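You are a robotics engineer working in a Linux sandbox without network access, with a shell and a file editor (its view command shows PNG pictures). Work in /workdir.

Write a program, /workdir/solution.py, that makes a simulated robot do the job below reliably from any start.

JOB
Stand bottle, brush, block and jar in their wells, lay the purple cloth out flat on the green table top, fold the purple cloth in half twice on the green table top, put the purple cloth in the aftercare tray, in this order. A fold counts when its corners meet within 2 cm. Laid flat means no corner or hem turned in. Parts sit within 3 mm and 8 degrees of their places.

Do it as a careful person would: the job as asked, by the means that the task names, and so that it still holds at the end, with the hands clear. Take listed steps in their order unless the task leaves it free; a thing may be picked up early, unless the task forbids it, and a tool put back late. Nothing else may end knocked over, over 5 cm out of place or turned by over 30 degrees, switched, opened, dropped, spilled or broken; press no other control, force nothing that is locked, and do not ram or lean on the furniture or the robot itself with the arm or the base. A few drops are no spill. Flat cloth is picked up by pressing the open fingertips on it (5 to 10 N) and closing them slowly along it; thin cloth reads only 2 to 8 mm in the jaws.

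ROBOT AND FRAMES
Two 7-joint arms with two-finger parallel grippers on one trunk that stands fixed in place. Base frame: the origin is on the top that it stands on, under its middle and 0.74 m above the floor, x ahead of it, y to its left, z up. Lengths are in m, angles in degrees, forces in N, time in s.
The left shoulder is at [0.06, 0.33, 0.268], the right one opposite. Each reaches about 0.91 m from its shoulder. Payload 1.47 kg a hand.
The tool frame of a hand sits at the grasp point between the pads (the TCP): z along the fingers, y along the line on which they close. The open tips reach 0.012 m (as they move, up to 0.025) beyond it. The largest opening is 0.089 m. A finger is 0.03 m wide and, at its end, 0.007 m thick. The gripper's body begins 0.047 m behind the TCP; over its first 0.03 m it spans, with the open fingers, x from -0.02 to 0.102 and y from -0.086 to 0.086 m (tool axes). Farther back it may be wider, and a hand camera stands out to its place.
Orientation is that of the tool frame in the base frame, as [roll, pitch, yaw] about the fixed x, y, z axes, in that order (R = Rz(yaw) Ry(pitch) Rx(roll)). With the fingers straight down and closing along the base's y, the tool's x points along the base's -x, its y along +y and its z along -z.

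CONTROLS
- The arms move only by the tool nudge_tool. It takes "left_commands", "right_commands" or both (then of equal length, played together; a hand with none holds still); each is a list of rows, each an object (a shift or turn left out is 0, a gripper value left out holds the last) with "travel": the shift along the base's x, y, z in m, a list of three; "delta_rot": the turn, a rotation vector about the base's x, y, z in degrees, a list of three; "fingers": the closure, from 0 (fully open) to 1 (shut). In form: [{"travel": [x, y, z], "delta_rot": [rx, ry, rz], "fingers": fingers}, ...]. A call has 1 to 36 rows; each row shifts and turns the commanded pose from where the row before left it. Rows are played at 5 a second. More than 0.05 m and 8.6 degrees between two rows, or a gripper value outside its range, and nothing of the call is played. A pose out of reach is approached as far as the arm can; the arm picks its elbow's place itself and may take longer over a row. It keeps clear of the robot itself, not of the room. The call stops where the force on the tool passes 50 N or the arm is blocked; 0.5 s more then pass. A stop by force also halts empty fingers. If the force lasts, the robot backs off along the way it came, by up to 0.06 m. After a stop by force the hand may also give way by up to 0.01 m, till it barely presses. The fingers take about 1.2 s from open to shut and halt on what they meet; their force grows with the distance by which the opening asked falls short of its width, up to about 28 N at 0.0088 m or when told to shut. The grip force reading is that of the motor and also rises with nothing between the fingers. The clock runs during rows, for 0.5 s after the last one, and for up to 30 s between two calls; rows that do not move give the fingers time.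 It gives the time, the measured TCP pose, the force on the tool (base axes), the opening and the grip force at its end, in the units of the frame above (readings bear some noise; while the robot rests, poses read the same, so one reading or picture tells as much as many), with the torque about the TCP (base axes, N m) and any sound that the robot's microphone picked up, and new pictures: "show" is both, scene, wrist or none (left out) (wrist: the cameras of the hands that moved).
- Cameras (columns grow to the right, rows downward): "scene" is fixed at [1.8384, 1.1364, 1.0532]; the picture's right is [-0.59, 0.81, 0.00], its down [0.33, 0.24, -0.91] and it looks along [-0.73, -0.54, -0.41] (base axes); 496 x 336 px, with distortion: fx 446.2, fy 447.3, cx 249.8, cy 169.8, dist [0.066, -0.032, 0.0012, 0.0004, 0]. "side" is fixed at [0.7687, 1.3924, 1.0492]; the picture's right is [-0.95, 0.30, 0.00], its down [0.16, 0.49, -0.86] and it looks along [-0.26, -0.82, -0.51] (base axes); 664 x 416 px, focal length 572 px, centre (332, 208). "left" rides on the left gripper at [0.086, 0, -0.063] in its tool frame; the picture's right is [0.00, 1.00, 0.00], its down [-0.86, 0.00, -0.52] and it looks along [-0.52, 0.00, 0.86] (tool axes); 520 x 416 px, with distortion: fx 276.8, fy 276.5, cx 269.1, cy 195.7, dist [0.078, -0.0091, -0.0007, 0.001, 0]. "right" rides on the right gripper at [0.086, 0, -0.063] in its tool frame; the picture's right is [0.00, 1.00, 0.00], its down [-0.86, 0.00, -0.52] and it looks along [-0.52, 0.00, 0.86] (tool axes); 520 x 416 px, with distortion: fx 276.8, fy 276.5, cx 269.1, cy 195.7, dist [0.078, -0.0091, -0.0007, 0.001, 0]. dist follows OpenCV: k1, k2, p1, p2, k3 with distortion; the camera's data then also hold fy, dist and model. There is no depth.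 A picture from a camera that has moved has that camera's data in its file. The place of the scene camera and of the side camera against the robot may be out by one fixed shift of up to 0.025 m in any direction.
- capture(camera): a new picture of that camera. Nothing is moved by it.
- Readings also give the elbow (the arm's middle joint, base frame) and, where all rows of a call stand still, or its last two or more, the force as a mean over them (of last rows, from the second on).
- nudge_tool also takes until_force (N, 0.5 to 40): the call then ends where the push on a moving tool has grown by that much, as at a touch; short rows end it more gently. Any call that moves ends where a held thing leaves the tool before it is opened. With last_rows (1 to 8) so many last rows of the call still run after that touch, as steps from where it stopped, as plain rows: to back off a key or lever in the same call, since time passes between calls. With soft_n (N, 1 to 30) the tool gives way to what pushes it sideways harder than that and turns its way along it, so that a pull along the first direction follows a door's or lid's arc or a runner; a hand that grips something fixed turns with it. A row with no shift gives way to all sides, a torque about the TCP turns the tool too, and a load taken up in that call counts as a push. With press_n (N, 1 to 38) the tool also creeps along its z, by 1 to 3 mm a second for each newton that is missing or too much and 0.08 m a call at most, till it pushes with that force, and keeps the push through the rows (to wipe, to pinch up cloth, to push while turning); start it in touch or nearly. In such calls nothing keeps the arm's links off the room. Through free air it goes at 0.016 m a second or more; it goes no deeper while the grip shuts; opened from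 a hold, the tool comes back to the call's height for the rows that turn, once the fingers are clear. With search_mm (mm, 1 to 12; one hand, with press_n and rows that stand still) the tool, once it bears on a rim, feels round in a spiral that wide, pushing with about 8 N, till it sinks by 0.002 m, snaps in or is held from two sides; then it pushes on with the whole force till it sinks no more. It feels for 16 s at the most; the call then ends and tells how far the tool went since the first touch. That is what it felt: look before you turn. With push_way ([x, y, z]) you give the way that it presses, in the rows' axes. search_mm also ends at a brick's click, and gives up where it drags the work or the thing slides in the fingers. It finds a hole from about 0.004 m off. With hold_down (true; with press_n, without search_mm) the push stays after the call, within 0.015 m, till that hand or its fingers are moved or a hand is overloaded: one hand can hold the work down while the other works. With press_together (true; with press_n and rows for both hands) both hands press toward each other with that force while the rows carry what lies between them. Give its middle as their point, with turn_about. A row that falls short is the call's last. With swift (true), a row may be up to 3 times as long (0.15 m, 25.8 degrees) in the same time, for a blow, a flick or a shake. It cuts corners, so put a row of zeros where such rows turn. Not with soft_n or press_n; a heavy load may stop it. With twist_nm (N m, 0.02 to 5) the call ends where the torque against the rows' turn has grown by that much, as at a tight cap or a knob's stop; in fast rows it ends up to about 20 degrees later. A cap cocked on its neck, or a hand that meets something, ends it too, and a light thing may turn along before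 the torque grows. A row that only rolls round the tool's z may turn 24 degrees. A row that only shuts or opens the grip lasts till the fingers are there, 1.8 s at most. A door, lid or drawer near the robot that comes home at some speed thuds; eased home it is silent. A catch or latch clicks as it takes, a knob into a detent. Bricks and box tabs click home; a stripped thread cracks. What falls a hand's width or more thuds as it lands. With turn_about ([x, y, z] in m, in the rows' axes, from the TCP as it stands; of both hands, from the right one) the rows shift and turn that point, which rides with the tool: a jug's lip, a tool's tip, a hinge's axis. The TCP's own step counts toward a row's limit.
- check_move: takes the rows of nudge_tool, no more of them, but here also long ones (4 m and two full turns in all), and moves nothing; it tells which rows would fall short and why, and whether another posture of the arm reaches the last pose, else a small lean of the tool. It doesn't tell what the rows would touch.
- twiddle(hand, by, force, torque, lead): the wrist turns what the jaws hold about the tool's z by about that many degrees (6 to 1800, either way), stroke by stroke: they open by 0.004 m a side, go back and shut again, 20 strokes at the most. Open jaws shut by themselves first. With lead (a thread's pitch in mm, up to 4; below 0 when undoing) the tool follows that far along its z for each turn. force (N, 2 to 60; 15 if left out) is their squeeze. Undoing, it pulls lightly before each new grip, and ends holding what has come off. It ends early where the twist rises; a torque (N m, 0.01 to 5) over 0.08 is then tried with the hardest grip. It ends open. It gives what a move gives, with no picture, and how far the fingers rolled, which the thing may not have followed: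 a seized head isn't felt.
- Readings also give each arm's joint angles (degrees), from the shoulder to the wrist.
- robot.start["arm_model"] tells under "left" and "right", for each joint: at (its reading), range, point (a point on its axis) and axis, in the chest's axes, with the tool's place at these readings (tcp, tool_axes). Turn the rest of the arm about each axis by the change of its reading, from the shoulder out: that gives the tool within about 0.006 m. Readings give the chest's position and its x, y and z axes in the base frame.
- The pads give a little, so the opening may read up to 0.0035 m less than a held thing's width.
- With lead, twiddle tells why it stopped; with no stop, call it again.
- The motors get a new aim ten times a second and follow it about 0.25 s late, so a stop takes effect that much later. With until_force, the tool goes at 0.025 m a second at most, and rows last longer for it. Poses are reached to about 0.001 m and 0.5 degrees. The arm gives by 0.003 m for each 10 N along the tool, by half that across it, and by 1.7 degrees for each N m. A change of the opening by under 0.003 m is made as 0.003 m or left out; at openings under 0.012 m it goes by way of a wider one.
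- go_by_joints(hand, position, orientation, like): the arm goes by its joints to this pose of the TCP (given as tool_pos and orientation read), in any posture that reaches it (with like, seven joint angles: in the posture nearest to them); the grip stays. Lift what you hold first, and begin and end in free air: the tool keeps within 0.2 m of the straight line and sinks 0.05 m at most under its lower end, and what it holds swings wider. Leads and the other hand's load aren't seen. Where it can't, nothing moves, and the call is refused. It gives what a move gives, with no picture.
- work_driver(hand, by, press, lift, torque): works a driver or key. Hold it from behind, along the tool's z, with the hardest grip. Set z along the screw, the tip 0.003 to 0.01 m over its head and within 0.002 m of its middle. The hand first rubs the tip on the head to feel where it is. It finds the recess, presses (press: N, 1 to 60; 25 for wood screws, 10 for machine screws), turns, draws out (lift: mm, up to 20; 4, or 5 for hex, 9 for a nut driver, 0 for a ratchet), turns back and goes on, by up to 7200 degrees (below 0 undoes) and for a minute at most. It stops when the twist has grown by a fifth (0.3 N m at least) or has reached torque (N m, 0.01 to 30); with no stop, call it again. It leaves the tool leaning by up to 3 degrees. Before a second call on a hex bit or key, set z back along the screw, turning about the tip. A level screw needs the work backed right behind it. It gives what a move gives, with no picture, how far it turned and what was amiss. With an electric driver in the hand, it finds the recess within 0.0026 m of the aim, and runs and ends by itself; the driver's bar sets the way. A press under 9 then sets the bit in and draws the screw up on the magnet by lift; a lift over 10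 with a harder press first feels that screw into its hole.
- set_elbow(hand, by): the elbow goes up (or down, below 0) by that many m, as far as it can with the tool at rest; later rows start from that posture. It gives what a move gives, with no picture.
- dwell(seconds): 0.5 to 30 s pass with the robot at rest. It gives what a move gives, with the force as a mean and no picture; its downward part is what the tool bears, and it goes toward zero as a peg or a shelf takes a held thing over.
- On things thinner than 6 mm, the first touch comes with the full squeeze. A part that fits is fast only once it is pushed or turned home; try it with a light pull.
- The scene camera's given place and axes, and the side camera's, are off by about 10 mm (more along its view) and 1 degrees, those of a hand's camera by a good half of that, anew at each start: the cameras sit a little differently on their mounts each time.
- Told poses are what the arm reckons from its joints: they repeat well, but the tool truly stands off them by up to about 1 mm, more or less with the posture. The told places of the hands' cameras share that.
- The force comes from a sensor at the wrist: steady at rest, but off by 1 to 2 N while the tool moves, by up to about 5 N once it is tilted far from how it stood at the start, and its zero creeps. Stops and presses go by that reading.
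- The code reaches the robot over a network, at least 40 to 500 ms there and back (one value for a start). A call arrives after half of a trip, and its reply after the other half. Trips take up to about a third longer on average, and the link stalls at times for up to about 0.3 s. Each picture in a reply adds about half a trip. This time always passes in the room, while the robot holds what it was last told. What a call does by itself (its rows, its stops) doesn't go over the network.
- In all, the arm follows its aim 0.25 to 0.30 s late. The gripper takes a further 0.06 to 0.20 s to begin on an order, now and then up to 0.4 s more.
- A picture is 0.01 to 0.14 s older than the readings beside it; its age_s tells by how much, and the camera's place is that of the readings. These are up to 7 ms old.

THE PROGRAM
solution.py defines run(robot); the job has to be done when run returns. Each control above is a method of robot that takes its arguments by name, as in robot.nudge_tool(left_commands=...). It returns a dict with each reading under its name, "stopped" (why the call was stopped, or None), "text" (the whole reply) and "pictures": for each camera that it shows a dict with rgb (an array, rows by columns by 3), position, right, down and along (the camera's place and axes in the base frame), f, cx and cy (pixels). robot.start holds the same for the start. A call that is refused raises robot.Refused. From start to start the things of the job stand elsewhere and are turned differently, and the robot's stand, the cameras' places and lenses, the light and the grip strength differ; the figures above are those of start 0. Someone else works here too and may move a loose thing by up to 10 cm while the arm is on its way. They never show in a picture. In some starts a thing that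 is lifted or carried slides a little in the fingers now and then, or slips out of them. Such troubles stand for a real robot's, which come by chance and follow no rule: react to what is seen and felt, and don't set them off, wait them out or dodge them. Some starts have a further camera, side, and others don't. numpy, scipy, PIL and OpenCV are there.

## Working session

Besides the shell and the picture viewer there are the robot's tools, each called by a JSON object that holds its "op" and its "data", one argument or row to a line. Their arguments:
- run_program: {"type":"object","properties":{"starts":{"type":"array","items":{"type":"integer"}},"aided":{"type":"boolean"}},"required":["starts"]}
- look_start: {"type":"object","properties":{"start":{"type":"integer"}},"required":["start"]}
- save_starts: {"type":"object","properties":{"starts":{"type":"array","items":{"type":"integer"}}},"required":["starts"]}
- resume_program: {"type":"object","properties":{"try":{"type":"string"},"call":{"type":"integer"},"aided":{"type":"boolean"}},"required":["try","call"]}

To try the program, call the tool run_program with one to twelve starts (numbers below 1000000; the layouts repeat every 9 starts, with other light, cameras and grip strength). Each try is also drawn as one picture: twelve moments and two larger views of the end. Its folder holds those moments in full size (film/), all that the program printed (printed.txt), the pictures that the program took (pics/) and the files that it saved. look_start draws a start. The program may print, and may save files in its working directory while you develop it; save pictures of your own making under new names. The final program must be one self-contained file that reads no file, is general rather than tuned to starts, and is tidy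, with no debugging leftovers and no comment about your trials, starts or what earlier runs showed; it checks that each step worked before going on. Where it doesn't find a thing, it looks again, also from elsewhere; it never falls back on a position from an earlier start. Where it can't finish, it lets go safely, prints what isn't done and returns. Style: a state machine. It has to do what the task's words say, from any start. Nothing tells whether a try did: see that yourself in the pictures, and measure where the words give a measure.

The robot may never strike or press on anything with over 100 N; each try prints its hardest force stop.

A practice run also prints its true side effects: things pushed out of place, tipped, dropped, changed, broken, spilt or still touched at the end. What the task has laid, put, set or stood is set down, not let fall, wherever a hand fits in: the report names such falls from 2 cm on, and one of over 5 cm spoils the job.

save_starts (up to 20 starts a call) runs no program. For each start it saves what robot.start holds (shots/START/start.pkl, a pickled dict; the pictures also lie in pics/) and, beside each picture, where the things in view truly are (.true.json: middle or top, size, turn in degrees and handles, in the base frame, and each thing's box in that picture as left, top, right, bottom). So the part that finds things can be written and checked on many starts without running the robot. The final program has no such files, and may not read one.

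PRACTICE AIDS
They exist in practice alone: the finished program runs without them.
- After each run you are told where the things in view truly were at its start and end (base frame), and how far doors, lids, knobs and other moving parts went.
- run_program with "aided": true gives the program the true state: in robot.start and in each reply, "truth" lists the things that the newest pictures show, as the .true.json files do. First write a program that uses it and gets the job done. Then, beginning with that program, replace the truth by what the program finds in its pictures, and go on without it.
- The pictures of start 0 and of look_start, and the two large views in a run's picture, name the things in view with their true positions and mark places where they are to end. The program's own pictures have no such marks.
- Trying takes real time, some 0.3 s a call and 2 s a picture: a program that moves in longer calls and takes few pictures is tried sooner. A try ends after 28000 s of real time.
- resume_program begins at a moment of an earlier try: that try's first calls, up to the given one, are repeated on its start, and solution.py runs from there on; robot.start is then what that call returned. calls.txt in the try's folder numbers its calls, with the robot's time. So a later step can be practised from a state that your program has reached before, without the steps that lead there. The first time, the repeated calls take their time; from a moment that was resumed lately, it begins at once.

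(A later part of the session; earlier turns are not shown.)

```bash
cd /workdir && cat src/h_cloth.py src/i_fold.py src/l_scene.py
```

```text
# ---------------------------------------------------------------- the cloth's outline

CLOTH_SIDE = 0.277
BLUR = 0.004  # what the rounding of its corners in a picture takes off a side


@dataclass(frozen=True, eq=False)
class Patch:
    """The cloth as one picture shows it: its outline on the table, counterclockwise, 2 mm a point."""
    outline: np.ndarray
    whole: bool

    @staticmethod
    def seen_in(view, z=0.002):
        purple = cv2.morphologyEx((view.labels == PURPLE).astype(np.uint8), cv2.MORPH_OPEN, np.ones((3, 3)))
        mask = cv2.dilate(purple, np.ones((5, 5))) & (view.tint[..., 1] > 0.22)
        mask = cv2.resize(cv2.GaussianBlur(mask * 255.0, (0, 0), 0.7), None, fx=2, fy=2) > 110
        contours = cv2.findContours(mask.astype(np.uint8), cv2.RETR_EXTERNAL, cv2.CHAIN_APPROX_NONE)[0]
        for contour in sorted(contours, key=cv2.contourArea, reverse=True)[:3]:
            pixels = contour[:, 0] / 2 - 0.25
            ring = view.on_plane(np.vstack([pixels, pixels[:1]]), z) * (1, 1, 0)
            area = cv2.contourArea(ring[:, :2].astype(np.float32), oriented=True)
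            if abs(area) > 0.003 and over_table(ring).mean() > 0.3:
                ring = ndimage.gaussian_filter1d(ring[::int(np.sign(area))], 1.5, axis=0, mode="wrap")
                run = np.r_[0, np.cumsum(np.linalg.norm(np.diff(ring, axis=0), axis=1))]
                outline = np.stack([np.interp(np.arange(0, run[-1], 0.002), run, axis) for axis in ring.T], 1)
                near = pixels[:, None] + block_points((-4, 4), (-4, 4), (0,))[:, :2]
                return Patch(outline, not (view.label_at(near) == HIDDEN).any())
        return None

    @property
    def area(self):
        return cv2.contourArea(self.outline[:, :2].astype(np.float32))

    @property
    def middle(self):
        return (self.outline.min(0) + self.outline.max(0)) / 2

    @property
    def angle(self):
        return wrap(cv2.minAreaRect(self.outline[:, :2].astype(np.float32))[2], 90)

    @property
    def near_side(self):
        """The middle of the near side of the tightest rectangle round it, facing the far one."""
        R = turn(UP, self.angle)
        low, high = (self.outline @ R).min(0), (self.outline @ R).max(0)
        return Pose(R @ (low[0], (low[1] + high[1]) / 2, 0), R)

    @property
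    def corners(self):
        """The outermost points toward the near right, far right, far left and near left."""
        diagonals = np.array([heading(self.angle + k) for k in (-135, -45, 45, 135)])
        return self.outline[(self.outline @ diagonals.T).argmax(0)]

    @property
    def sides(self):
        """The lengths of the right, far, left and near side."""
        return np.linalg.norm(np.roll(self.corners, -1, 0) - self.corners, axis=1)

    def covers(self, points):
        """How far inside the outline each point lies."""
        ring = self.outline[:, :2].astype(np.float32)
        return np.array([cv2.pointPolygonTest(ring, (float(x), float(y)), True) for x, y, _ in points])

    def is_rectangle(self, length, width, tolerance):
        """Whether it is an even rectangle of that length along x and that width, with all its corners."""
        corners = self.corners
        diagonals = np.linalg.norm(corners[:2] - corners[2:], axis=1)
        quad = cv2.contourArea(corners[:, :2].astype(np.float32))
        length, width = length - BLUR, width - BLUR
        return (np.abs(self.sides - (length, width, length, width)).max() < tolerance
                and np.abs(diagonals - np.hypot(length, width)).max() < 1.3 * tolerance
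                and abs(self.area - quad) < tolerance * (length + width) / 2)

    def hems(self, facing):
        """Pairs of corners with a whole side of the cloth between them, the likeliest first.

        A side is likelier the cleaner it is, and the more it looks along `facing`.
        Going from the first corner to the second, the cloth lies on the right.
        """
        ring = self.outline
        back, ahead = unit(np.roll(ring, 10, 0) - ring), unit(np.roll(ring, -10, 0) - ring)
        sharp = np.sum(back * ahead, 1) - 2 * (np.cross(ahead, back)[:, 2] < 0)
        tips = np.flatnonzero((sharp == ndimage.maximum_filter1d(sharp, 17, mode="wrap")) & (sharp > -0.65))
        found = []
        for i, j in itertools.permutations(tips, 2):
            edge = np.roll(ring, -i, 0)[:(j - i) % len(ring) + 1]
            length, inward = np.linalg.norm(ring[j] - ring[i]), np.cross(UP, unit(ring[j] - ring[i]))
            flaw = (abs(length - CLOTH_SIDE) + 0.5 * np.abs((edge - ring[i]) @ inward).max()
                    + 0.015 * (abs(sharp[i]) + abs(sharp[j])) + 0.008 * (1 + inward @ facing))
            if flaw < 0.09 and 0.17 < length < CLOTH_SIDE + 0.015:
                found.append((flaw, ring[j], ring[i]))
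        print('hems', [(round(f, 3), a[:2].round(3).tolist(), b[:2].round(3).tolist()) for f, a, b in sorted(found, key=rating)[:3]])
        return [ends for _, *ends in sorted(found, key=rating)]


class TableEdge:
    """The table's far edge, along the y axis of its pose."""

    @staticmethod
    def outline(view, pose):
        return Portion(TableEdge.Top, low=(-0.001, -0.2, -1), high=(1, 0.2, 1)).outline(view, pose)

    class Top:
        @staticmethod
        def outline(view, pose):
            return visible_samples(view, pose, rectangle(0.05, 0.21, 0)[[0, 1, 3, 2]] - (0.05, 0, 0), (1, 1, 1), PURPLE)


# ---------------------------------------------------------------- ways of the hands with the cloth

TIP = 0.0255
HEM_PINCH = 0.036
FOLD_SKEW = 1.6  # lets the lower layer reach farther, by what the outside of the second fold takes up


def tips_at(point, R):
    """The pose that puts the shut fingertips at the point."""
    return Pose(np.asarray(point, float) - TIP * R[:, 2], R)


def bar_paths(bars, first, yaws):
    """Each hand's poses at the ends of a bar, given as rows of (middle, bearing, roll, length).

    The hand `first` has the end from which the bearing runs; the roll points the fingers to its right.
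    """
    second = HANDS[1 - HANDS.index(first)]
    return {hand: [tips_at(middle + end * length / 2 * heading(angle),
                           turn(heading(angle), -roll) @ hand_axes(angle + yaw))
                   for middle, angle, roll, length in bars]
            for hand, end, yaw in zip((first, second), (-1, 1), yaws)}


def ways_to_hold(bars, firsts=("left",)):
    """The paths for a bar, with each hand's camera facing either way along it."""
    return (bar_paths(bars, first, yaws) for first in firsts for yaws in ((180, 180), (0, 180), (180, 0), (0, 0)))


def flat_spot(obstacles, edge):
    """Where the cloth can be swept out with the most room at its sides, and that room."""
    half = CLOTH_SIDE / 2
    border = block_points(np.linspace(-half - 0.05, half, 34), (-half, half), (0.005,))
    best = (-np.inf, None, 0.0)
    for y, yaw in itertools.product(np.arange(-0.22, -0.03, 0.003), range(-12, 13, 2)):
        reach = half * (np.cos(np.radians(yaw)) + abs(np.sin(np.radians(yaw))))
        spot = Pose(np.array([edge - 0.018 - reach, y, 0]), turn(UP, yaw))
        room = min(box.distance(spot.apply(border)).min() for box in obstacles)
        merit = min(room, 0.035) - 0.0007 * abs(yaw) - 0.05 * abs(y + 0.13)
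        best = max(best, (merit, spot, room), key=rating)
    return best[1:]


def laying_bars(a, b, spot):
    """From a pinch at the ends of the hem a-b, up till the cloth hangs free, and out over the table's edge."""
    inward = np.cross(unit(b - a), UP)
    middle, span = (a + b) / 2 + (0.004 + HEM_PINCH / 2) * inward, np.linalg.norm(b - a) - 0.022
    end = bearing(spot.R[:, 0]) - 90
    twist = wrap(bearing(b - a) - end)
    twist = twist if abs(twist) < 115 else wrap(twist + 180)
    pinch = [(middle + z * UP, end + twist, 0, span) for z in (0.15, 0.012)]
    lift = [(middle + 0.02 * inward + 0.05 * UP, end + twist, 0),
            (0.7 * spot.apply((0, 0, 0.2)) + 0.3 * at_height(middle, 0.2), end + 0.75 * twist, 0),
            (spot.apply((-0.02, 0, 0.28)), end + 0.2 * twist, 15)]
    sweep = [(-0.09, 0.28, 28), (-0.168, 0.248, 35), (-0.11, 0.225, 31), (-0.045, 0.205, 24), (0.045, 0.15, 12),
             (0.122, 0.085, 0), (0.168, 0.042, 0), (0.186, 0.012, 0)]
    return pinch + [(*bar, span - 0.004) for bar in lift + [(spot.apply((u, 0, z)), end, roll) for u, z, roll in sweep]]


def pulling_bars(cloth, spot):
    """From fingertips on the near hem of a cloth that overhangs the far edge, back to the spot."""
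    near, across = cloth.near_side, np.linspace(-1, 1, 59) * (CLOTH_SIDE / 2 - 0.022)
    for depth in np.arange(0.014, 0.15, 0.01):
        covered = across[cloth.covers(near.apply(block_points((depth,), across, (0,)))) > 0.007]
        if len(covered) and np.ptp(covered) > 0.15:
            middle, span = np.array([depth, (covered[0] + covered[-1]) / 2, 0]), np.ptp(covered)
            return ([(near.apply(middle + z * UP), bearing(near.R[:, 0]) - 90, 0, span) for z in (0.15, 0.012, 0.001)]
                    + [(spot.apply(middle + (-CLOTH_SIDE / 2, 0, 0.001)), bearing(spot.R[:, 0]) - 90, 0, span + 0.002)])
    return None


def halving_bars(near, far, crease):
    """From a pinch at both ends of the cloth's middle line, up, and out toward the left to the crease's place."""
    middle, span = (near + far) / 2, np.linalg.norm(far - near) - 0.022
    start = bearing(far - near) + FOLD_SKEW
    lift = [(middle + z * UP, start, 0, span) for z in (0.15, 0.012, 0.15)]
    sweep = [(-0.215, 0.145, 12), (-0.21, 0.128, 18), (-0.15, 0.106, 24), (-0.075, 0.062, 25),
             (-0.012, 0.016, 25), (0, 0.005, 25)]
    return lift + [(crease + (0, y, z), 0, roll, span) for y, z, roll in sweep]


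SCOOP_ROLL, SCOOP_LEAN, OVERHANG = 32, 13, 0.014


def scoop_pose(point, hand, roll, opening):
    """The pose, leaning off the other hand, that puts the inner edge of the far fingertip at the point."""
    R = turn((0, 1, 0), roll) @ hand_axes(270 if hand == "left" else 90, -SCOOP_LEAN)
    outward = R[:, 1] * np.sign(R[0, 1])
    return Pose(point - (tip_reach(opening) + 0.0015) * R[:, 2] - opening / 2 * outward, R)


def page_turn(hand, far, near, edge):
    """Poses that rise under the hem that overhangs the edge at `far`, shut on it, and turn it over onto `near`."""
    brink = np.array([edge, far[1], 0])
    scoop = [(0.03, 0.17), (0.03, 0.02), (0.03, -0.031), (0.007, -0.031), (0.003, -0.004), (-0.001, 0.007), (-0.005, 0.009)]
    come = [scoop_pose(brink + (x, 0, z), hand, SCOOP_ROLL - 14 * (z > 0.1), MAX_OPENING) for x, z in scoop]
    shut = [scoop_pose(brink + (-0.005 - 0.008 * share ** 2, 0, 0.009), hand, SCOOP_ROLL,
                       MAX_OPENING + share * (0.003 - MAX_OPENING)) for share in np.linspace(0, 1, 9)[1:]]
    held = brink + (-0.013, 0, 0.009)
    laid = near + (far[0] - edge + 0.019, 0, 0.017)
    arc = [scoop_pose(held + share * (laid - held) + z * UP, hand, SCOOP_ROLL - (SCOOP_ROLL + 5) * min(1, 1.4 * share), 0.003)
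           for share, z in ((0.15, 0.035), (0.35, 0.072), (0.55, 0.083), (0.79, 0.074), (0.9, 0.045), (0.968, 0.018), (1, 0))]
    return come, shut, arc, [arc[-1].shifted((x, 0, z)) for x, z in ((-0.024, 0), (-0.024, 0.04), (0.06, 0.11))]


PACKET_PINCH, PACKET_BITE = 0.032, 0.02


def stowing_way(right, left, tray):
    """From a pinch at the folded cloth's crease, between those corners, round to face the tray and over its rim."""
    def crease_at(point, angle, roll=0):
        return tips_at(point, turn(heading(angle + 90), roll) @ hand_axes(angle + 90))

    def compartment(y, z):
        return tray.apply((Tray.compartment_x + 0.005, y, z))

    start, end = bearing(left - right) - 90, bearing(tray.R[:, 0]) - 90
    crease, outward = (right + left) / 2, heading(start)
    middle = crease - 0.07 * outward
    pinch = [crease_at(crease + (PACKET_PINCH / 2 - PACKET_BITE) * outward + 0.03 * UP, start, 6),
             crease_at(middle + 0.047 * outward + 0.02 * UP, start)]
    pivot = [crease_at(middle + share ** 2 * (compartment(0.24, 0) - middle) + 0.05 * heading(angle)
                       + 0.03 * np.sin(np.pi * share) * outward + 0.02 * UP, angle)
             for share in (0.25, 0.5, 0.75, 1) for angle in [start + share * (end - start)]]
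    over = [crease_at(compartment(y, z), end) for y, z in ((0.13, 0.045), (0.03, 0.05), (-0.03, 0.035), (-0.053, 0.013))]
    return pinch + pivot + over + [over[-1].raised(0.1)]
# ---------------------------------------------------------------- what stands where

class Scene:
    """Where the trays and the parts were last seen."""

    def __init__(self):
        self.tray = self.board = None
        self.edge = TABLE_X[1]
        self.loose = {}
        self.seated = set()

    def parts(self):
        return {**self.loose, **{part: part.seat(self.tray) for part in self.seated}}

    def obstacles(self, but=None):
        boxes = (Tray.boxes(self.tray) if self.tray else []) + ([Box(self.board, WoodenTray.size)] if self.board else [])
        return boxes + [part.box(pose) for part, pose in self.parts().items() if part is not but]

    def clear_of_parts(self, views, but=None, also=()):
        bodies = [pose.apply(part.corners) for part, pose in self.parts().items() if part is not but]
        return [view.without(bodies + list(also)) for view in views]

    def of_held(self, view, part):
        """The view as it shows a part in the hand: only parts that stand before it hide it."""
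        def away(pose):
            return np.linalg.norm((pose.p - view.pose.p)[:2])

        return view.between_fingers().without([pose.apply(other.corners) for other, pose in self.parts().items()
                                               if other is not part and away(pose) < away(view.tool)])

    def update_tray(self, views, also=()):
        """Refit the aftercare tray, or find it anew; say whether it was seen."""
        fit = fit_outline(self.clear_of_parts(views, also=also), Tray, self.tray, reaches=(10, 6, 3, 2))
        if not (fit.support > 0.6 and fit.count > 50):
            pose, match = Tray.search(views)
            fit = match > 0.5 and fit_outline(views, Tray, pose, reaches=(12, 8, 5, 3, 2))
            if not (fit and fit.support > 0.6 and fit.count > 120):
                return False
        self.tray = fit.pose
        return True

    def update_board(self, views):
        pose, match = WoodenTray.search(views)
        fit = match > 0.7 and fit_outline(views, WoodenTray, pose, reaches=(10, 6, 3, 2))
        if fit and fit.support > 0.75 and fit.count > 80:
            self.board = fit.pose

    def update_edge(self, views):
        fit = fit_outline(views, TableEdge, Pose(np.array([self.edge, -0.13, 0]), np.eye(3)),
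                          (0.01, 0, 0, 0, 0, 0), (16, 8, 4, 2))
        print('edge', fit.support, fit.count, fit.pose.p[0])
        if fit.support > 0.7 and fit.count > 25:
            self.edge = fit.pose.p[0]

    def sits_in_well(self, views, part):
        """Whether the views show the part standing on the floor of its well."""
        seat, proud = part.seat(self.tray), Tray.insert_top
        fit = fit_outline(views, Portion(part, low=(-1, -1, proud)), seat, (0.002, 0.002, 0.003, 0, 0, 2), (4, 3, 2))
        match = part.skin.above(proud).match(views, seat.p[None], seat.R[None], unseen=0.5)[0]
        print('sits', part.name, round(fit.support, 2), round(match, 2), (fit.pose.p - seat.p).round(4))
        convincing = min(match, fit.support) > 0.4 and (part in self.seated or match + fit.support > 1.3)
        return convincing and (np.abs(fit.pose.p - seat.p) < (0.005, 0.005, 0.011)).all()

    def find_part(self, views, part):
        """Look for a loose part where it was, standing, lying and leaning; note and return its pose."""
        others = [pose.apply(other.corners) for other, pose in self.parts().items() if other is not part]
        views = [view.without(others + [self.board.apply(WoodenTray.body)]) for view in views]

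        def over(low, high, half):
            return lambda p: (np.abs(self.tray.local(p)[:, :2] - ((low + high) / 2, 0)) < ((high - low) / 2, half)).all(1)

        floors = ((0.0, lambda p: over_table(p) & ~over(-0.115, 0.115, 0.085)(p)),
                  (Tray.floor, over(-0.065, 0.13, 0.1)), (Tray.insert_top, over(-0.145, -0.045, 0.11)))
        best = max(part.rated(views, self.loose.get(part), -0.1), part.search(views, *floors[0]), key=rating)
        if best[0] < 1.5:
            found = [part.search(views, *floor) for floor in floors[1:]]
            found += [part.search(views, *floor, lying=True) for floor in floors]
            best = max(best, *found, key=rating)
        if best[0] < 1.65 and len(views) > 1 and not (best[0] > 1.4 and stands(best[1])):
            best = max(best, part.search_leaning(views), key=rating)
        print('found', part.name, best[0], best[1] and (part.middle(best[1]), best[1].R[:, 2]))
        if best[1]:
            self.loose[part] = best[1]
        return best[1]

    def update_wells(self, views):
        self.seated = {part for part in PARTS if self.sits_in_well(views, part)}
        self.loose = {}

    def find_parts(self, views):
        """Find the loose parts, those of unique colour first; return the ones not seen."""
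        self.loose = {}
        bottle, brush, block, jar = PARTS
        return [part for part in (bottle, block, jar, brush)
                if part not in self.seated and not self.find_part(views, part)]

    def well_in_view(self, view, part, held):
        """The part's seat, by the edges round its well, where the camera's errors are the held part's."""
        middle = np.array([Tray.wells_x, part.well_y, Tray.insert_top])
        views = self.clear_of_parts([view], also=[held.apply(part.corners)])
        near = Portion(Tray, middle - (0.04, 0.05, 0.01), middle + (0.04, 0.05, 0.002))
        fit = fit_outline(views, near, self.tray, (0.001, 0.001, 0, 0, 0, 0), (3, 2))
        print('well', round(fit.support, 2), fit.count, fit.pose.p - self.tray.p)
        return part.seat(fit.pose if fit.support > 0.6 else self.tray)


def pose_in_hand(view, part, expected):
    """The held part's pose in the tool frame, free to have slid or turned between the pads."""
    level = hand_axes(bearing(view.tool.R[:, 1]) - 90)
    fits = [fit_outline([view], part, view.tool @ expected,
                        (0.003, 0.0005, 0.006, 0, 4, 0), reaches, level)
            for reaches in ((6, 4, 2), (30, 20, 12, 7, 4, 2))]
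    print('in hand', [round(fit.support, 2) for fit in fits])
    best = fits[1] if fits[1].support > fits[0].support + 0.1 else fits[0]
    return view.tool.inverse() @ best.pose if best.support > 0.62 else expected


def foot_in_view(view, part, expected):
    """The held part's pose, shifted sideways till its foot lies on the picture's edges."""
    fit = fit_outline([view], Portion(part, high=(1, 1, 0.02)), expected,
                      (0.0015, 0.0015, 0, 0, 0, 0), (6, 4, 2))
    print('foot', round(fit.support, 2), fit.count, fit.pose.p - expected.p)
    return fit.pose if fit.support > 0.6 else expected
```

```bash
cd /workdir && cat src/m_job.py
```

```text
# ---------------------------------------------------------------- the job

class State(enum.Enum):
    SURVEY = enum.auto()
    FIND_PARTS = enum.auto()
    REACH_PART = enum.auto()
    GRIP_PART = enum.auto()
    CARRY_PART = enum.auto()
    SEAT_PART = enum.auto()
    CHECK_PART = enum.auto()
    PUT_BACK_PART = enum.auto()
    SET_DOWN_PART = enum.auto()
    FIND_CLOTH = enum.auto()
    MAKE_ROOM = enum.auto()
    DRAW_CLOTH = enum.auto()
    LAY_FLAT = enum.auto()
    PULL_BACK = enum.auto()
    FOLD_ONCE = enum.auto()
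    FOLD_TWICE = enum.auto()
    STOW_CLOTH = enum.auto()
    CHECK_TRAY = enum.auto()
    FINISH = enum.auto()
    DONE = enum.auto()


class Job:
    """The state machine.  Each state's method does its step and returns the next state."""

    def __init__(self, robot):
        self.rig, self.scene = Rig(robot), Scene()
        self.visits = collections.Counter()
        self.views = []
        self.transfer = self.gripped = self.cloth = self.folds = self.expected = None
        self.trailing = np.array([0, 1.0, 0])

    def run(self):
        state = State.SURVEY
        while state is not State.DONE:
            state = self.step(state)

    def step(self, state):
        self.visits[state] += 1
        if self.visits[state] > (5 if state in (State.LAY_FLAT, State.DRAW_CLOTH, State.FOLD_ONCE, State.FOLD_TWICE) else 30):
            return State.FINISH
        try:
            return getattr(self, state.name.lower())()
        except (Trouble, self.rig.robot.Refused) as trouble:
            print(f"{state.name}: {trouble}")
            if state is State.FINISH:
                return State.DONE
            if state in (State.CARRY_PART, State.SEAT_PART) and self.holds_part():
                return State.PUT_BACK_PART
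            self.let_go()
            return State.SURVEY if state is State.SURVEY else State.FIND_PARTS if self.part else State.FIND_CLOTH

    def let_go(self):
        rig = self.rig
        for hand in HANDS:
            if rig.aim[hand].p[2] < rig.HIGH:
                rig.grip({hand: min(rig.opening(hand) + 0.012, MAX_OPENING)})
                rig.play(rig.rows({hand: [rig.aim[hand].raised(0.1)]}, 0.1))

    @property
    def part(self):
        return next((part for part in PARTS if part not in self.scene.seated), None)

    def holds_part(self):
        return abs(self.rig.opening("right") - self.transfer.width) < 0.005

    # ------------------------------------------------------------ looking round

    def survey(self):
        """Look at the table from several sides, to find the trays and the cameras' true places."""
        rig, scene = self.rig, self.scene
        for hand, thing, point in (("left", WoodenTray, (0.32, 0.2)), ("right", Tray, (0.32, -0.27))):
            views = [rig.look_at(hand, point, 0.42, (0, 30, -30, 60, -60)),
                     rig.look_at(hand, point, 0.34)]
            pose = calibrate_on(views, thing)
            if not pose:
                raise Trouble(f"the {hand} camera's pictures of the tray do not agree")
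            if thing is Tray:
                scene.tray = pose
            else:
                scene.board = pose
        scene.update_wells(views)
        self.views = views
        return State.FIND_PARTS if scene.find_parts(views) or scene.seated else State.REACH_PART

    def see_tray(self):
        """A picture of the aftercare tray from its far side, where no part hides another."""
        rig, scene = self.rig, self.scene
        for _ in range(3):
            before = scene.tray
            view = rig.look_at("right", before.apply((-0.04, 0, 0)), 0.3, (180, 200, 160), (0, -12, 12),
                               scene.obstacles())
            if not scene.update_tray([view]):
                scene.update_tray([rig.look_at("right", (0.33, -0.3), 0.42)])
            elif np.linalg.norm(scene.tray.p - before.p) < 0.03:
                return view
        raise Trouble("the aftercare tray is not to be seen")

    def find_parts(self):
        """See which parts stand in their wells, and look for the others from more and more places."""
        rig, scene = self.rig, self.scene
        self.views = views = [self.see_tray()]
        scene.update_wells(views)
        missing = [part for part in PARTS if part not in scene.seated]
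        for point, height, yaws in (((0.36, -0.2), 0.4, (180, 210, 150)), ((0.33, -0.23), 0.36, (270, 240, 90)),
                                    ((0.4, -0.08), 0.36, (180, 150, 210)), ((0.25, -0.12), 0.36, (240, 210, 180))):
            if missing:
                views.append(rig.look_at("right", point, height, yaws))
                scene.update_board(views)
                missing = scene.find_parts(views)
        if self.part in missing:
            raise Trouble(f"the {self.part.name} is not to be seen")
        return State.REACH_PART if self.part else State.FIND_CLOTH

    # ------------------------------------------------------------ the parts

    def reach_part(self):
        """Hover over the part and make sure that it still stands there."""
        rig, scene, part = self.rig, self.scene, self.part
        before = scene.loose[part]
        plan = plan_transfer(rig, part, before, part.seat(scene.tray), scene.obstacles(part))
        rig.travel("right", plan.hover, [plan.pick, *plan.way, plan.place, plan.place.raised(0.1)],
                   0.08, scene.obstacles(), plan.posture)
        now = scene.find_part([rig.look("right")] + ([] if plan.into_well else self.views), part)
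        if not now:
            raise Trouble(f"the {part.name} is not where it was")
        shift = part.middle(now) - part.middle(before)
        if np.linalg.norm(shift) > 0.005 or abs(now.R[:, 2] @ before.R[:, 2]) < 0.99:
            return State.REACH_PART
        self.transfer = replace(plan, pick=plan.pick.shifted(shift))
        return State.GRIP_PART

    def grip_part(self):
        rig, part, plan = self.rig, self.part, self.transfer
        rig.move({"right": [plan.hover]}, openings={"right": plan.width + 0.016}, rest=2)
        if rig.move({"right": [plan.pick]}, 0.025, rest=1, until_force=6):
            raise Trouble(f"the fingers met something on the way to the {part.name}")
        rig.grip({"right": plan.width - 0.012}, steps=3)
        if not self.holds_part():
            raise Trouble(f"the fingers did not close on the {part.name}")
        if plan.into_well:
            view = self.scene.of_held(rig.look("right"), part)
            held = foot_in_view(view, part, view.tool @ plan.grasp.inverse())
            self.transfer = replace(plan, grasp=held.inverse() @ view.tool)
            self.gripped = pose_in_hand(view, part, self.transfer.grasp.inverse())
        del self.scene.loose[part]
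        return State.CARRY_PART

    def carry_part(self):
        rig, plan = self.rig, self.transfer
        rig.move({"right": plan.way[:1]}, 0.1)
        rig.move({"right": [*plan.way[1:], plan.place.raised(0.032)]}, 0.15, rest=2)
        return State.SEAT_PART if plan.into_well else State.SET_DOWN_PART

    def seat_part(self):
        """Line the part up with its well by a picture that shows both, and lower it in."""
        rig, scene, part, plan = self.rig, self.scene, self.part, self.transfer
        if not self.holds_part():
            raise Trouble(f"the {part.name} has slipped out")
        view = rig.look("right")
        slide = pose_in_hand(scene.of_held(view, part), part, self.gripped) @ self.gripped.inverse()
        held = slide @ plan.grasp.inverse()
        print('slide', held.p - plan.grasp.inverse().p, held.turn_to(plan.grasp.inverse()))
        if np.linalg.norm(held.apply(part.corners) - plan.grasp.local(part.corners), axis=1).max() < 0.003:
            held = plan.grasp.inverse()
        held = foot_in_view(scene.of_held(view, part), part, view.tool @ held)
        if not scene.update_tray([view], [held.apply(part.corners)]):
            raise Trouble("the tray is not where it was")
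        seat = scene.well_in_view(view, part, held)
        spin = bearing(held.R[:, 0]) if part.round else bearing(seat.R[:, 0])
        upright = turn(UP, wrap(spin - bearing(held.R[:, 0]), 180) + bearing(held.R[:, 0]))
        place = Pose(seat.p, upright) @ held.inverse() @ view.tool
        place = Pose(place.p + rig.aim["right"].p - view.tool.p, place.R)
        print('step', place.p - rig.aim['right'].p, rig.aim['right'].turn_to(place))
        rig.move({"right": [place.raised(0.028)]}, 0.05, rest=1)
        rig.move({"right": [place.raised(-0.004)]}, 0.02, until_force=5)
        if rig.pose("right").p[2] > place.p[2] + 0.006:
            rig.play({"right": [{}] * 5}, press_n=6, search_mm=4, push_way=[0, 0, -1])
        if rig.pose("right").p[2] > place.p[2] + 0.012:
            rig.move({"right": [place.raised(0.032)]}, 0.05, rest=2)
            raise Trouble(f"the {part.name} does not go into its well")
        rig.grip({"right": plan.width + 0.008})
        rig.move({"right": [rig.aim["right"].raised(0.07)]}, 0.1, rest=1)
        return State.CHECK_PART

    def check_part(self):
        scene, part = self.scene, self.part
        views = [self.rig.look("right")]
        if not (scene.update_tray(views, [part.seat(scene.tray).apply(part.corners)]) and scene.sits_in_well(views, part)):
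            return State.FIND_PARTS
        scene.seated.add(part)
        return State.REACH_PART if self.part in scene.loose else State.FIND_PARTS

    def put_back_part(self):
        """Set the held part down where it came from, so that the hand is free to look round."""
        rig, plan = self.rig, self.transfer
        way = [rig.aim["right"], *plan.way[::-1]]
        nearest = 1 + int(np.argmin([np.linalg.norm(pose.p - way[0].p) for pose in way[1:]]))
        rig.move({"right": way[nearest:]}, 0.1)
        self.transfer = replace(plan, place=plan.pick)
        return State.SET_DOWN_PART

    def set_down_part(self):
        rig, plan = self.rig, self.transfer
        rig.move({"right": [plan.place.raised(-0.006)]}, 0.025, until_force=3)
        rig.grip({"right": plan.width + 0.012}, steps=3)
        rig.move({"right": [rig.aim["right"].raised(0.09)]}, 0.08)
        return State.FIND_PARTS

    # ------------------------------------------------------------ the cloth

    def park(self, hand):
        place = np.array([0.4, 0.26 if hand == "left" else -0.41, 0.22])
        if np.linalg.norm(self.rig.aim[hand].p - place) > 0.02:
            self.rig.travel(hand, Pose(place, hand_axes(180)), obstacles=self.scene.obstacles())

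    def see_cloth(self):
        """Get the whole cloth into one picture, looking where it should be and then elsewhere."""
        rig, scene = self.rig, self.scene
        places = [scene.board.p if self.expected is None else self.expected, (0.36, -0.13), (0.34, 0.2), (0.33, -0.3)]
        for attempt in range(7):
            if not places:
                break
            place = places.pop(0)
            hand, other = HANDS if place[1] > 0.05 else HANDS[::-1]
            self.park(other)
            view = rig.look_at(hand, (np.clip(place[0], 0.3, 0.42), place[1]), 0.39 + 0.01 * attempt,
                               obstacles=scene.obstacles())
            self.cloth = Patch.seen_in(view)
            if self.cloth and self.cloth.whole:
                self.expected = self.cloth.middle
                return view
            if self.cloth:
                places.insert(0, self.cloth.middle)
        raise Trouble("the cloth is not to be seen")

    def find_cloth(self):
        """See how the cloth lies, and so what is to be done with it next."""
        scene = self.scene
        view = self.see_cloth()
        cloth, half = self.cloth, CLOTH_SIDE / 2
        scene.update_edge([view])
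        scene.update_board([view])
        print('cloth', cloth.corners[:, :2].round(4).tolist(), cloth.sides, round(cloth.area / CLOTH_SIDE ** 2, 3),
              round(cloth.outline[:, 0].max() - scene.edge, 4))
        if cloth.is_rectangle(CLOTH_SIDE, CLOTH_SIDE, 0.008):
            self.folds = 0
            return State.FOLD_ONCE
        if self.folds in (0, 1) and cloth.is_rectangle(CLOTH_SIDE, half, 0.014):
            self.folds = 1
            return State.FOLD_TWICE
        if self.folds in (1, 2) and cloth.is_rectangle(half, half, 0.016):
            self.folds = 2
            return State.STOW_CLOTH
        self.folds = None
        if cloth.middle[1] > 0.05:
            return State.MAKE_ROOM
        if cloth.outline[:, 0].max() > scene.edge - 0.004 and pulling_bars(cloth, cloth.near_side):
            return State.PULL_BACK
        return State.LAY_FLAT if cloth.hems(self.trailing) else State.DRAW_CLOTH

    def make_room(self):
        """Where the trays stand too close for the cloth, ease the wooden one's corner aside."""
        rig, scene = self.rig, self.scene
        spot, room = flat_spot(scene.obstacles(), scene.edge)
        print('spot', spot.p, bearing(spot.R[:, 0]), room)
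        if room > 0.012:
            return State.DRAW_CLOTH
        board = Pose(scene.board.p, turn(UP, wrap(bearing(scene.board.R[:, 0]), 180)))
        end = np.sign(-board.R[1, 0])
        R = hand_axes(bearing(board.R[:, 0]) + 180)
        push = min(2 * (0.02 - room), 0.045)
        way = [tips_at(board.apply((0.135 * end, y, z)), R) for y, z in
               ((-0.125, 0.05), (-0.125, 0.005), (push - 0.108, 0.005), (push - 0.12, 0.005), (push - 0.12, 0.06))]
        self.park("right")
        rig.travel("left", way[0], way[1:], 0.0, scene.obstacles())
        rig.move({"left": way[1:2]}, 0.05, rest=3)
        rig.move({"left": way[2:3]}, 0.025, until_force=12)
        rig.move({"left": way[3:]}, 0.08)
        self.see_cloth()
        scene.update_board([rig.look("left")])
        return State.DRAW_CLOTH

    def draw_cloth(self):
        """Pinch the middle of the cloth's right edge and draw it out onto the free table."""
        rig, scene, cloth = self.rig, self.scene, self.cloth
        spot, _ = flat_spot(scene.obstacles(), scene.edge)
        left, opening = np.array([0, 1.0, 0]), 0.032
        print('spot', spot.p, bearing(spot.R[:, 0]), _)

        def pinch_at(x):
            edge = cloth.outline[np.abs(cloth.outline[:, 0] - x) < 0.015]
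            y = edge[edge[:, 1] < edge[:, 1].mean(), 1].max()
            return np.array([x, y + 0.004 + opening / 2, 0])

        def off_rim(point):
            pads = point + block_points((-0.015, 0.015), np.linspace(-1, 1, 5) * (opening / 2 + 0.008), (0.01,))
            return np.abs(Box(scene.board, WoodenTray.size).distance(pads * (1, 1, 0) + 0.009 * UP) + 0.0).min()

        def rim_room(point):
            pads = point + block_points((-0.015, 0.015), np.linspace(-1, 1, 5) * (opening / 2 + 0.008), (0,))
            beyond = (np.abs(scene.board.local(pads)[:, :2]) - np.array(WoodenTray.size[:2]) / 2).max(1)
            return np.abs(beyond + 0.005).min() - 0.005

        grips = [pinch_at(cloth.middle[0] - 0.012 + dx) for dx in np.arange(-0.06, 0.061, 0.005)]
        grip = max(grips, key=lambda p: min(rim_room(p), 0.008) - 0.1 * abs(p[0] - cloth.middle[0] + 0.012))
        x = spot.p[0] + grip[0] - cloth.middle[0] + 0.008
        end = np.array([x, scene.tray.apply((x - scene.tray.p[0], 0.097, 0))[1] + 0.05, 0.004])
        end[1] = max(end[1], spot.p[1] - 0.13)
        print('draw', grip, rim_room(grip), end)
        R = hand_axes(180)
        way = [tips_at(p, R) for p in (grip + 0.035 * UP, grip + 0.05 * UP, at_height(0.4 * end + 0.6 * grip, 0.06),
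                                       end + (0, 0.06, 0.036), end)]
        self.park("right")
        rig.travel("left", way[0], way[1:], opening, scene.obstacles())
        rig.pinch(["left"], left)
        rig.move({"left": way[1:]}, 0.1, rest=2)
        rig.stroke(["left"], opening, -left, 5, press_n=3)
        rig.move({"left": [rig.aim["left"].raised(0.06)]}, 0.08)
        self.expected, self.trailing = spot.p, left
        return State.FIND_CLOTH

    def lay_flat(self):
        """Take the cloth by two corners, let it hang, and sweep it out till that hem hangs over the table's edge."""
        rig, scene = self.rig, self.scene
        spot, _ = flat_spot(scene.obstacles(), scene.edge)
        hems = self.cloth.hems(self.trailing)[:3]
        paths = rig.bring_both((paths for a, b in hems for paths in ways_to_hold(laying_bars(a, b, spot))),
                               HEM_PINCH, scene.obstacles())
        inward = unit(sum(path[2].p - path[1].p for path in paths.values()) * (1, 1, 0))
        rig.move({hand: path[1:2] for hand, path in paths.items()}, rest=1)
        rig.pinch(HANDS, inward)
        rig.carry({hand: path[2:7] for hand, path in paths.items()})
        rig.carry({hand: path[7:] for hand, path in paths.items()})
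        rig.stroke(HANDS, 0.05, spot.R[:, 0], 4)
        rig.move({hand: [rig.aim[hand].shifted((0.01, 0, 0.06))] for hand in HANDS}, 0.08)
        self.expected, self.trailing = spot.p, -spot.R[:, 0]
        return State.FIND_CLOTH

    def pull_back(self):
        """Press on the near corners and slide the cloth back onto the table, which smooths its far hem."""
        rig, scene = self.rig, self.scene
        spot, _ = flat_spot(scene.obstacles(), scene.edge)
        paths = rig.bring_both(ways_to_hold(pulling_bars(self.cloth, spot)), 0.003, scene.obstacles())
        rig.move({hand: path[1:2] for hand, path in paths.items()}, rest=1)
        rig.slide({hand: path[3] for hand, path in paths.items()})
        self.expected = spot.p
        return State.FIND_CLOTH

    def fold_once(self):
        """Lift the flat cloth by its middle line, so that its halves meet, and lay them down together."""
        rig, scene, corners = self.rig, self.scene, self.cloth.corners
        near, far = corners[[0, 3]].mean(0), corners[[1, 2]].mean(0)
        length = np.linalg.norm(far - near)
        crease = np.array([scene.edge + OVERHANG - 0.004 - length / 2, self.cloth.middle[1] + 0.105, 0])
        bars = halving_bars(near, far, crease)
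        paths = rig.bring_both(ways_to_hold(bars, HANDS), HEM_PINCH, scene.obstacles())
        rig.move({hand: path[1:2] for hand, path in paths.items()}, rest=1)
        rig.pinch(HANDS)
        rig.carry({hand: path[2:4] for hand, path in paths.items()})
        rig.carry({hand: path[4:] for hand, path in paths.items()})
        rig.stroke(HANDS, 0.03, np.array([0, 1.0, 0]), 3)
        rig.move({hand: [rig.aim[hand].shifted((0, 0.02, 0.05))] for hand in HANDS}, 0.06)
        return State.FIND_CLOTH

    def fold_twice(self):
        """Scoop up the strip's end where it overhangs the table, and turn it over like a page."""
        rig, scene, corners = self.rig, self.scene, self.cloth.corners
        length = min(self.cloth.sides[0], CLOTH_SIDE - BLUR) * unit(corners[1] - corners[0])
        moves = {hand: page_turn(hand, near + length + (0, 0.014 * side, 0), near + (0, 0.009 * side - 0.002, 0), scene.edge)
                 for hand, near, side in (("right", corners[0], 1), ("left", corners[3], -1))}
        rig.bring_both([{hand: sum(parts, []) for hand, parts in moves.items()}], 0.003, scene.obstacles())
        come, shut, arc, away = ({hand: parts[k] for hand, parts in moves.items()} for k in range(4))
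        rig.move({hand: path[1:2] for hand, path in come.items()}, openings=dict.fromkeys(HANDS, MAX_OPENING), rest=3)
        rig.move({hand: path[2:4] for hand, path in come.items()}, 0.05, rest=1)
        rig.move({hand: path[4:] for hand, path in come.items()}, 0.03, rest=1)
        rows = rig.rows(shut, 0.1)
        for hand in HANDS:
            for row, opening in zip(rows[hand], np.linspace(MAX_OPENING, 0, len(rows[hand]) + 1)[1:]):
                row["fingers"] = closure(opening)
        rig.play({hand: played + [{}] * 2 for hand, played in rows.items()})
        print('scooped', [rig.opening(hand) for hand in HANDS])
        rig.carry(arc)
        rig.stroke(HANDS, 0.05, np.array([-1.0, 0, 0]), 5)
        rig.move({hand: path[1:] for hand, path in away.items()}, 0.08)
        return State.FIND_CLOTH

    def stow_cloth(self):
        """Pinch the folded cloth at its crease and lay it into the tray's compartment."""
        rig, scene, corners = self.rig, self.scene, self.cloth.corners
        way = stowing_way(corners[1], corners[2], scene.tray)
        rig.travel("right", way[0], way[1:], PACKET_PINCH, scene.obstacles())
        rig.pinch(["right"], unit(np.cross(UP, corners[2] - corners[1])))
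        rig.carry({"right": way[1:-1]}, 0.06)
        rig.stroke(["right"], 0.02, -scene.tray.R[:, 1], 3)
        rig.move({"right": [rig.aim["right"].raised(0.1)]}, 0.06)
        self.expected = scene.tray.p
        return State.CHECK_TRAY

    def check_tray(self):
        view = self.see_tray()
        self.cloth = cloth = Patch.seen_in(view, Tray.floor + 0.004)
        print('cloth', cloth.corners[:, :2].round(4).tolist(), cloth.sides, round(cloth.area / CLOTH_SIDE ** 2, 3))
        return State.FINISH

    def finish(self):
        return State.DONE


def run(robot):
    Job(robot).run()
```

```bash
cd /workdir && cat dev/t_d2.py dev/t_d1.py dev/sub.py dev/j.sh dev/log.py dev/drop.py dev/sum.py dev/pk.py; ls runs | tail -20
```

```text
# replay find_part for the part in turn, in each FIND_PARTS, against the truth
exec(open('/workdir/dev/data.py').read())
import builtins,re
LAST=[]
def print(*a): LAST[:]=a
for run in sorted(sum([glob.glob('/workdir/runs/'+a+'*') for a in sys.argv[2:]],[])):
    run=run.split('/')[-1];L=open('/workdir/runs/%s/log.txt'%run).read().split('\n');groups=[];seen=set()
    for l in L:
        if l.startswith('STATE'): groups.append((l.split()[1],[]))
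        m=re.match(r'  #(\d+) capture right',l)
        if m: groups[-1][1].append(int(m[1]))
    cams={};S=views_of(run,cams,only=set(groups[0][1][:2]));tray=calibrate_on(S,Tray)
    board=tr_pose(pickle.load(open(sorted(glob.glob('/workdir/runs/%s/v*left.pkl'%run))[0],'rb'))['truth'],'wooden tray')
    for st,ns in groups:
        if st!='FIND_PARTS' or len(ns)<2: continue
        T=sum([pickle.load(open('/workdir/runs/%s/v%03d_right.pkl'%(run,n),'rb'))['truth'] for n in ns[::-1]],[])
        sc=Scene();sc.tray=tr_pose(T,'aftercare tray');sc.board=board
        if not sc.tray or tr_get(T,'aftercare tray')['tilt']>3: continue
        sc.seated={p for p in PARTS if tr_get(T,NAMES[p.name]) and np.linalg.norm(p.middle(p.seat(sc.tray))-tr_get(T,NAMES[p.name])['centre'])<0.005}
        for part in PARTS:
            t=tr_get(T,NAMES[part.name])
            if part in sc.seated or not t: continue
            key=(part.name,*np.round(t['centre'],2));odd=t['tilt']>3 or t['foot_top_z'][0]>0.002
            if key in seen or (not odd and sys.argv[1]=='odd') or (odd and sys.argv[1]=='plain'): continue
            seen.add(key);V=views_of(run,cams,only=set(ns));o=[]
            for k in range(2,len(V)+1):
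                sc.loose={};t0=time.time();r=sc.find_part(V[:k],part)
                o.append('%.2f %s %.0fs'%(LAST[2],r and '%dmm %d°'%(1000*np.linalg.norm(part.middle(r)-t['centre']),np.degrees(np.arccos(np.clip(r.R[2,2],-1,1)))),time.time()-t0))
                if r: break
            builtins.print(run[1:],ns[0],part.name,t['centre'],t['tilt'],'|',' | '.join(o))
# crops round a part in given captures: picture and labels
exec(open('/workdir/dev/data.py').read())
ims=[]
for a in sys.argv[1:]:
    run,name,ns=a.split(':');ns=list(map(int,ns.split(',')));cams={};V={v.n:v for v in views_of(run,cams,only=set(ns)|set(range(20)))}
    calibrate_on([v for v in V.values() if v.hand=='right' and v.tag=='SURVEY'][:2],Tray)
    for n in ns:
        v=V[n];t=tr_get(v.truth,NAMES[name])
        if not t: continue
        c=v.project(np.array(t['centre']));r=int(np.clip(0.06*277/np.linalg.norm(v.pose.p-t['centre']),30,130))
        cut=lambda im:cv2.resize(cv2.getRectSubPix(im,(2*r,2*r),tuple(map(float,c))),(200,200),interpolation=cv2.INTER_CUBIC)
        im=np.vstack([cut(bgr(v)),cut(labim(v))]);cv2.putText(im,'%s #%d'%(run[4:],n),(3,14),0,0.45,(0,0,255),1);ims.append(im)
while len(ims)%7: ims.append(ims[0]*0)
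cv2.imwrite('/workdir/tmp/m.png',np.vstack([np.hstack(ims[i:i+7]) for i in range(0,len(ims),7)]))
def sub(p,*pairs):
    p='/workdir/src/'+p;s=open(p).read()
    for a,b in pairs:
        assert s.count(a)==1,(p,s.count(a),a)
        s=s.replace(a,b)
    open(p,'w').write(s)
def between(p,a,b,new):
    p='/workdir/src/'+p;s=open(p).read();i=s.index(a);j=len(s) if b is None else s.index(b,i)
    open(p,'w').write(s[:i]+new+s[j:])
#!/bin/bash
cd /workdir; echo "PAR=dict($1)" > tmp/par.py; shift; python3 dev/build.py tmp/par.py dev/log.py dev/truth.py dev/trace.py "$@"; python3 -c "import ast;ast.parse(open('solution.py').read())"
import pickle,time,sys
LOG=open('log.txt','w')
def log(*a):
    LOG.write(" ".join(map(str,a))+"\n");LOG.flush()
class Logged:
    def __init__(s,robot):
        s._r=robot;s.start=dict(robot.start);s.Refused=robot.Refused;s.truth=robot.start.get('truth');s.n=0;s.last=robot.start;s.tag=''
        if 'arm_model' not in s.start or 'left' not in s.start['pictures'] or 'right' not in s.start['pictures']:
            s.start['pictures']={h:robot.capture(camera=h)['pictures'][h] for h in HANDS}
            s.start['arm_model']=pickle.load(open('/workdir/shots/0/start.pkl','rb'))['arm_model']
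    def __getattr__(s,name):
        def call(**k):
            s.n+=1
            try: r=getattr(s._r,name)(**k)
            except s.Refused as e:
                log('  REFUSED',name,e,{a:np.round(b,3).tolist() for a,b in k.items() if a in('position','like')}); raise
            s.truth=r.get('truth') or s.truth
            if 'time_s' in r: s.last=r
            if name=='capture':
                pickle.dump(dict(pic=r['pictures'][k['camera']],cam=k['camera'],truth=s.truth,last={a:b for a,b in s.last.items() if a not in('pictures','text')},tag=s.tag,n=s.n),open('v%03d_%s.pkl'%(s.n,k['camera']),'wb'))
                log('  #%d capture'%s.n,k['camera'],s.tag)
            elif name=='check_move': log('  check',r['text'][:300])
            else:
                hs=[k['hand']] if 'hand' in k else [h for h in HANDS if h+'_commands' in k]
                o={a:b for a,b in k.items() if a not in('left_commands','right_commands','position','orientation','hand','like')}
                log('  #%d %.0fs %s'%(s.n,r['time_s'],name[:5]),o or '',*['%s p%s F%s w%.4f q%s'%(h[0],r[h+'_tool_pos'],r[h+'_force'],r[h+'_grip_width'],[round(x) for x in r[h+'_joint angles']]) for h in hs],('STOP '+r['stopped'].split(';')[0]) if r['stopped'] else '',r['text'].split('time_s')[0].strip() if not r['stopped'] else '',*[l for l in r['text'].split('\n') if 'sound' in l or 'heard' in l])
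            return r
        return call
# practice only: let each part fall once, somewhere on its way
_carry_part=Job.carry_part;DROPPED=set()
def carry_part(self):
    rig,plan=self.rig,self.transfer
    if self.part in DROPPED or not plan.into_well: return _carry_part(self)
    DROPPED.add(self.part);rng=np.random.default_rng(int(abs(plan.pick.p[0])*1e7)%100000)
    rig.move({"right": plan.way[:1]}, 0.1)
    rows=rig.rows({"right": [*plan.way[1:], plan.place.raised(0.032)]}, 0.15)['right']
    k=int(rng.integers(1,max(2,len(rows)-2)));rows[k]['fingers']=closure(plan.width+0.012)
    rig.play({'right':rows[:k+4]+[{}]*4});rig.robot.capture(camera='right')
    raise Trouble('dropped on purpose')
Job.carry_part=carry_part
_find=Scene.find_part
def find_part(self,views,part):
    r=_find(self,views,part);t=LOGGED[0].truth and tr_get(LOGGED[0].truth,NAMES[part.name])
    if t and (not r or t['tilt'] or not stands(r)): log('> TRUE',part.name,t['centre'],'tilt',t['tilt'],'yaw',t['yaw'],'| err',r and ((part.middle(r)-t['centre'])*1000).round(1),r and round(float(np.degrees(np.arccos(np.clip(r.R[2,2],-1,1))))),len(views))
    return r
Scene.find_part=find_part
# sum.py RUN : one line a start: states (short), troubles, final corner spread
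import sys,glob,re
S=dict(SURVEY='S',FIND_PARTS='f',REACH_PART='r',GRIP_PART='g',CARRY_PART='',SEAT_PART='s',CHECK_PART='',PUT_BACK_PART='B',SET_DOWN_PART='d',FIND_CLOTH='.',MAKE_ROOM='M',DRAW_CLOTH='D',LAY_FLAT='L',PULL_BACK='P',FOLD_ONCE='1',FOLD_TWICE='2',STOW_CLOTH='T',CHECK_TRAY='c',FINISH='!')
for r in sorted(glob.glob('/workdir/runs/%s_*'%sys.argv[1])):
    L=open(r+'/log.txt').read().split('\n');o='';tr=[];last=''
    for l in L:
        if l.startswith('STATE'):
            s=l.split()[1]
            if s in('FOLD_TWICE','STOW_CLOTH','FINISH') and last:
                C=eval(last[last.index('[['):last.index(']]')+2]);d=eval(last.split('dist ')[1].split(' {')[0])
                o+='(%d)'%(max(d[2],d[3]) if s=='FOLD_TWICE' and d[2]<100 else max(d) if s!='FOLD_TWICE' else max(d[0],d[5]));last=''
            o+=S.get(s,'<'+s+'>')
        elif l.startswith('> TRUE cloth [['): last=l
        elif re.match(r'> [A-Z_]+:',l) or 'Error' in l: tr.append(l[2:100]);o+='X'
    print(r.split('/')[-1],'L%d'%(int(r.split('start')[1])%9),o)
    for t in dict.fromkeys(tr): print('     ',tr.count(t),'x',t)
# pk.py RUN.. : corners of the folded cloth, relative to their mean, in the packet's own axes (u to the crease, v across)
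import sys,glob,numpy as np
for run in sys.argv[1:]:
  for r in sorted(glob.glob('/workdir/runs/%s_*'%run)):
    L=open(r+'/log.txt').read().split('\n');st='';prev='';o=[]
    for l in L:
        if l.startswith('STATE'): prev,st=st,l.split()[1]
        elif l.startswith('> pinched') and st=='STOW_CLOTH' or l.startswith('> scooped'): o.append(l[10:])
        elif l.startswith('> TRUE cloth [[') and prev in('FOLD_ONCE','FOLD_TWICE','STOW_CLOTH'):
            C=np.array(eval(l[l.index('[['):l.index(']]')+2]),float)
            if prev=='FOLD_ONCE':
                o.append('F1 '+' '.join('%d,%d,%d'%tuple(c) for c in C[np.argsort(C[:,0])]));continue
            if prev=='FOLD_TWICE': order=np.argsort(C[:,2]+1e-3*C[:,0])
            D=(C-C[order[0]])[order]
            if prev=='STOW_CLOTH': D=np.c_[-D[:,1],D[:,0],D[:,2]]
            o.append(('F2 ' if prev=='FOLD_TWICE' else 'T ')+' '.join('%d,%d,%d'%tuple(c) for c in D[1:]))
    if o: print(r.split('start')[1],' | '.join(o))
072_start43
073_start43
074_start45
074_start46
074_start47
074_start48
074_start49
074_start50
074_start51
074_start52
074_start53
074_start54
074_start55
074_start56
075_start0
075_start1
075_start2
075_start3
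075_start4
075_start5
```

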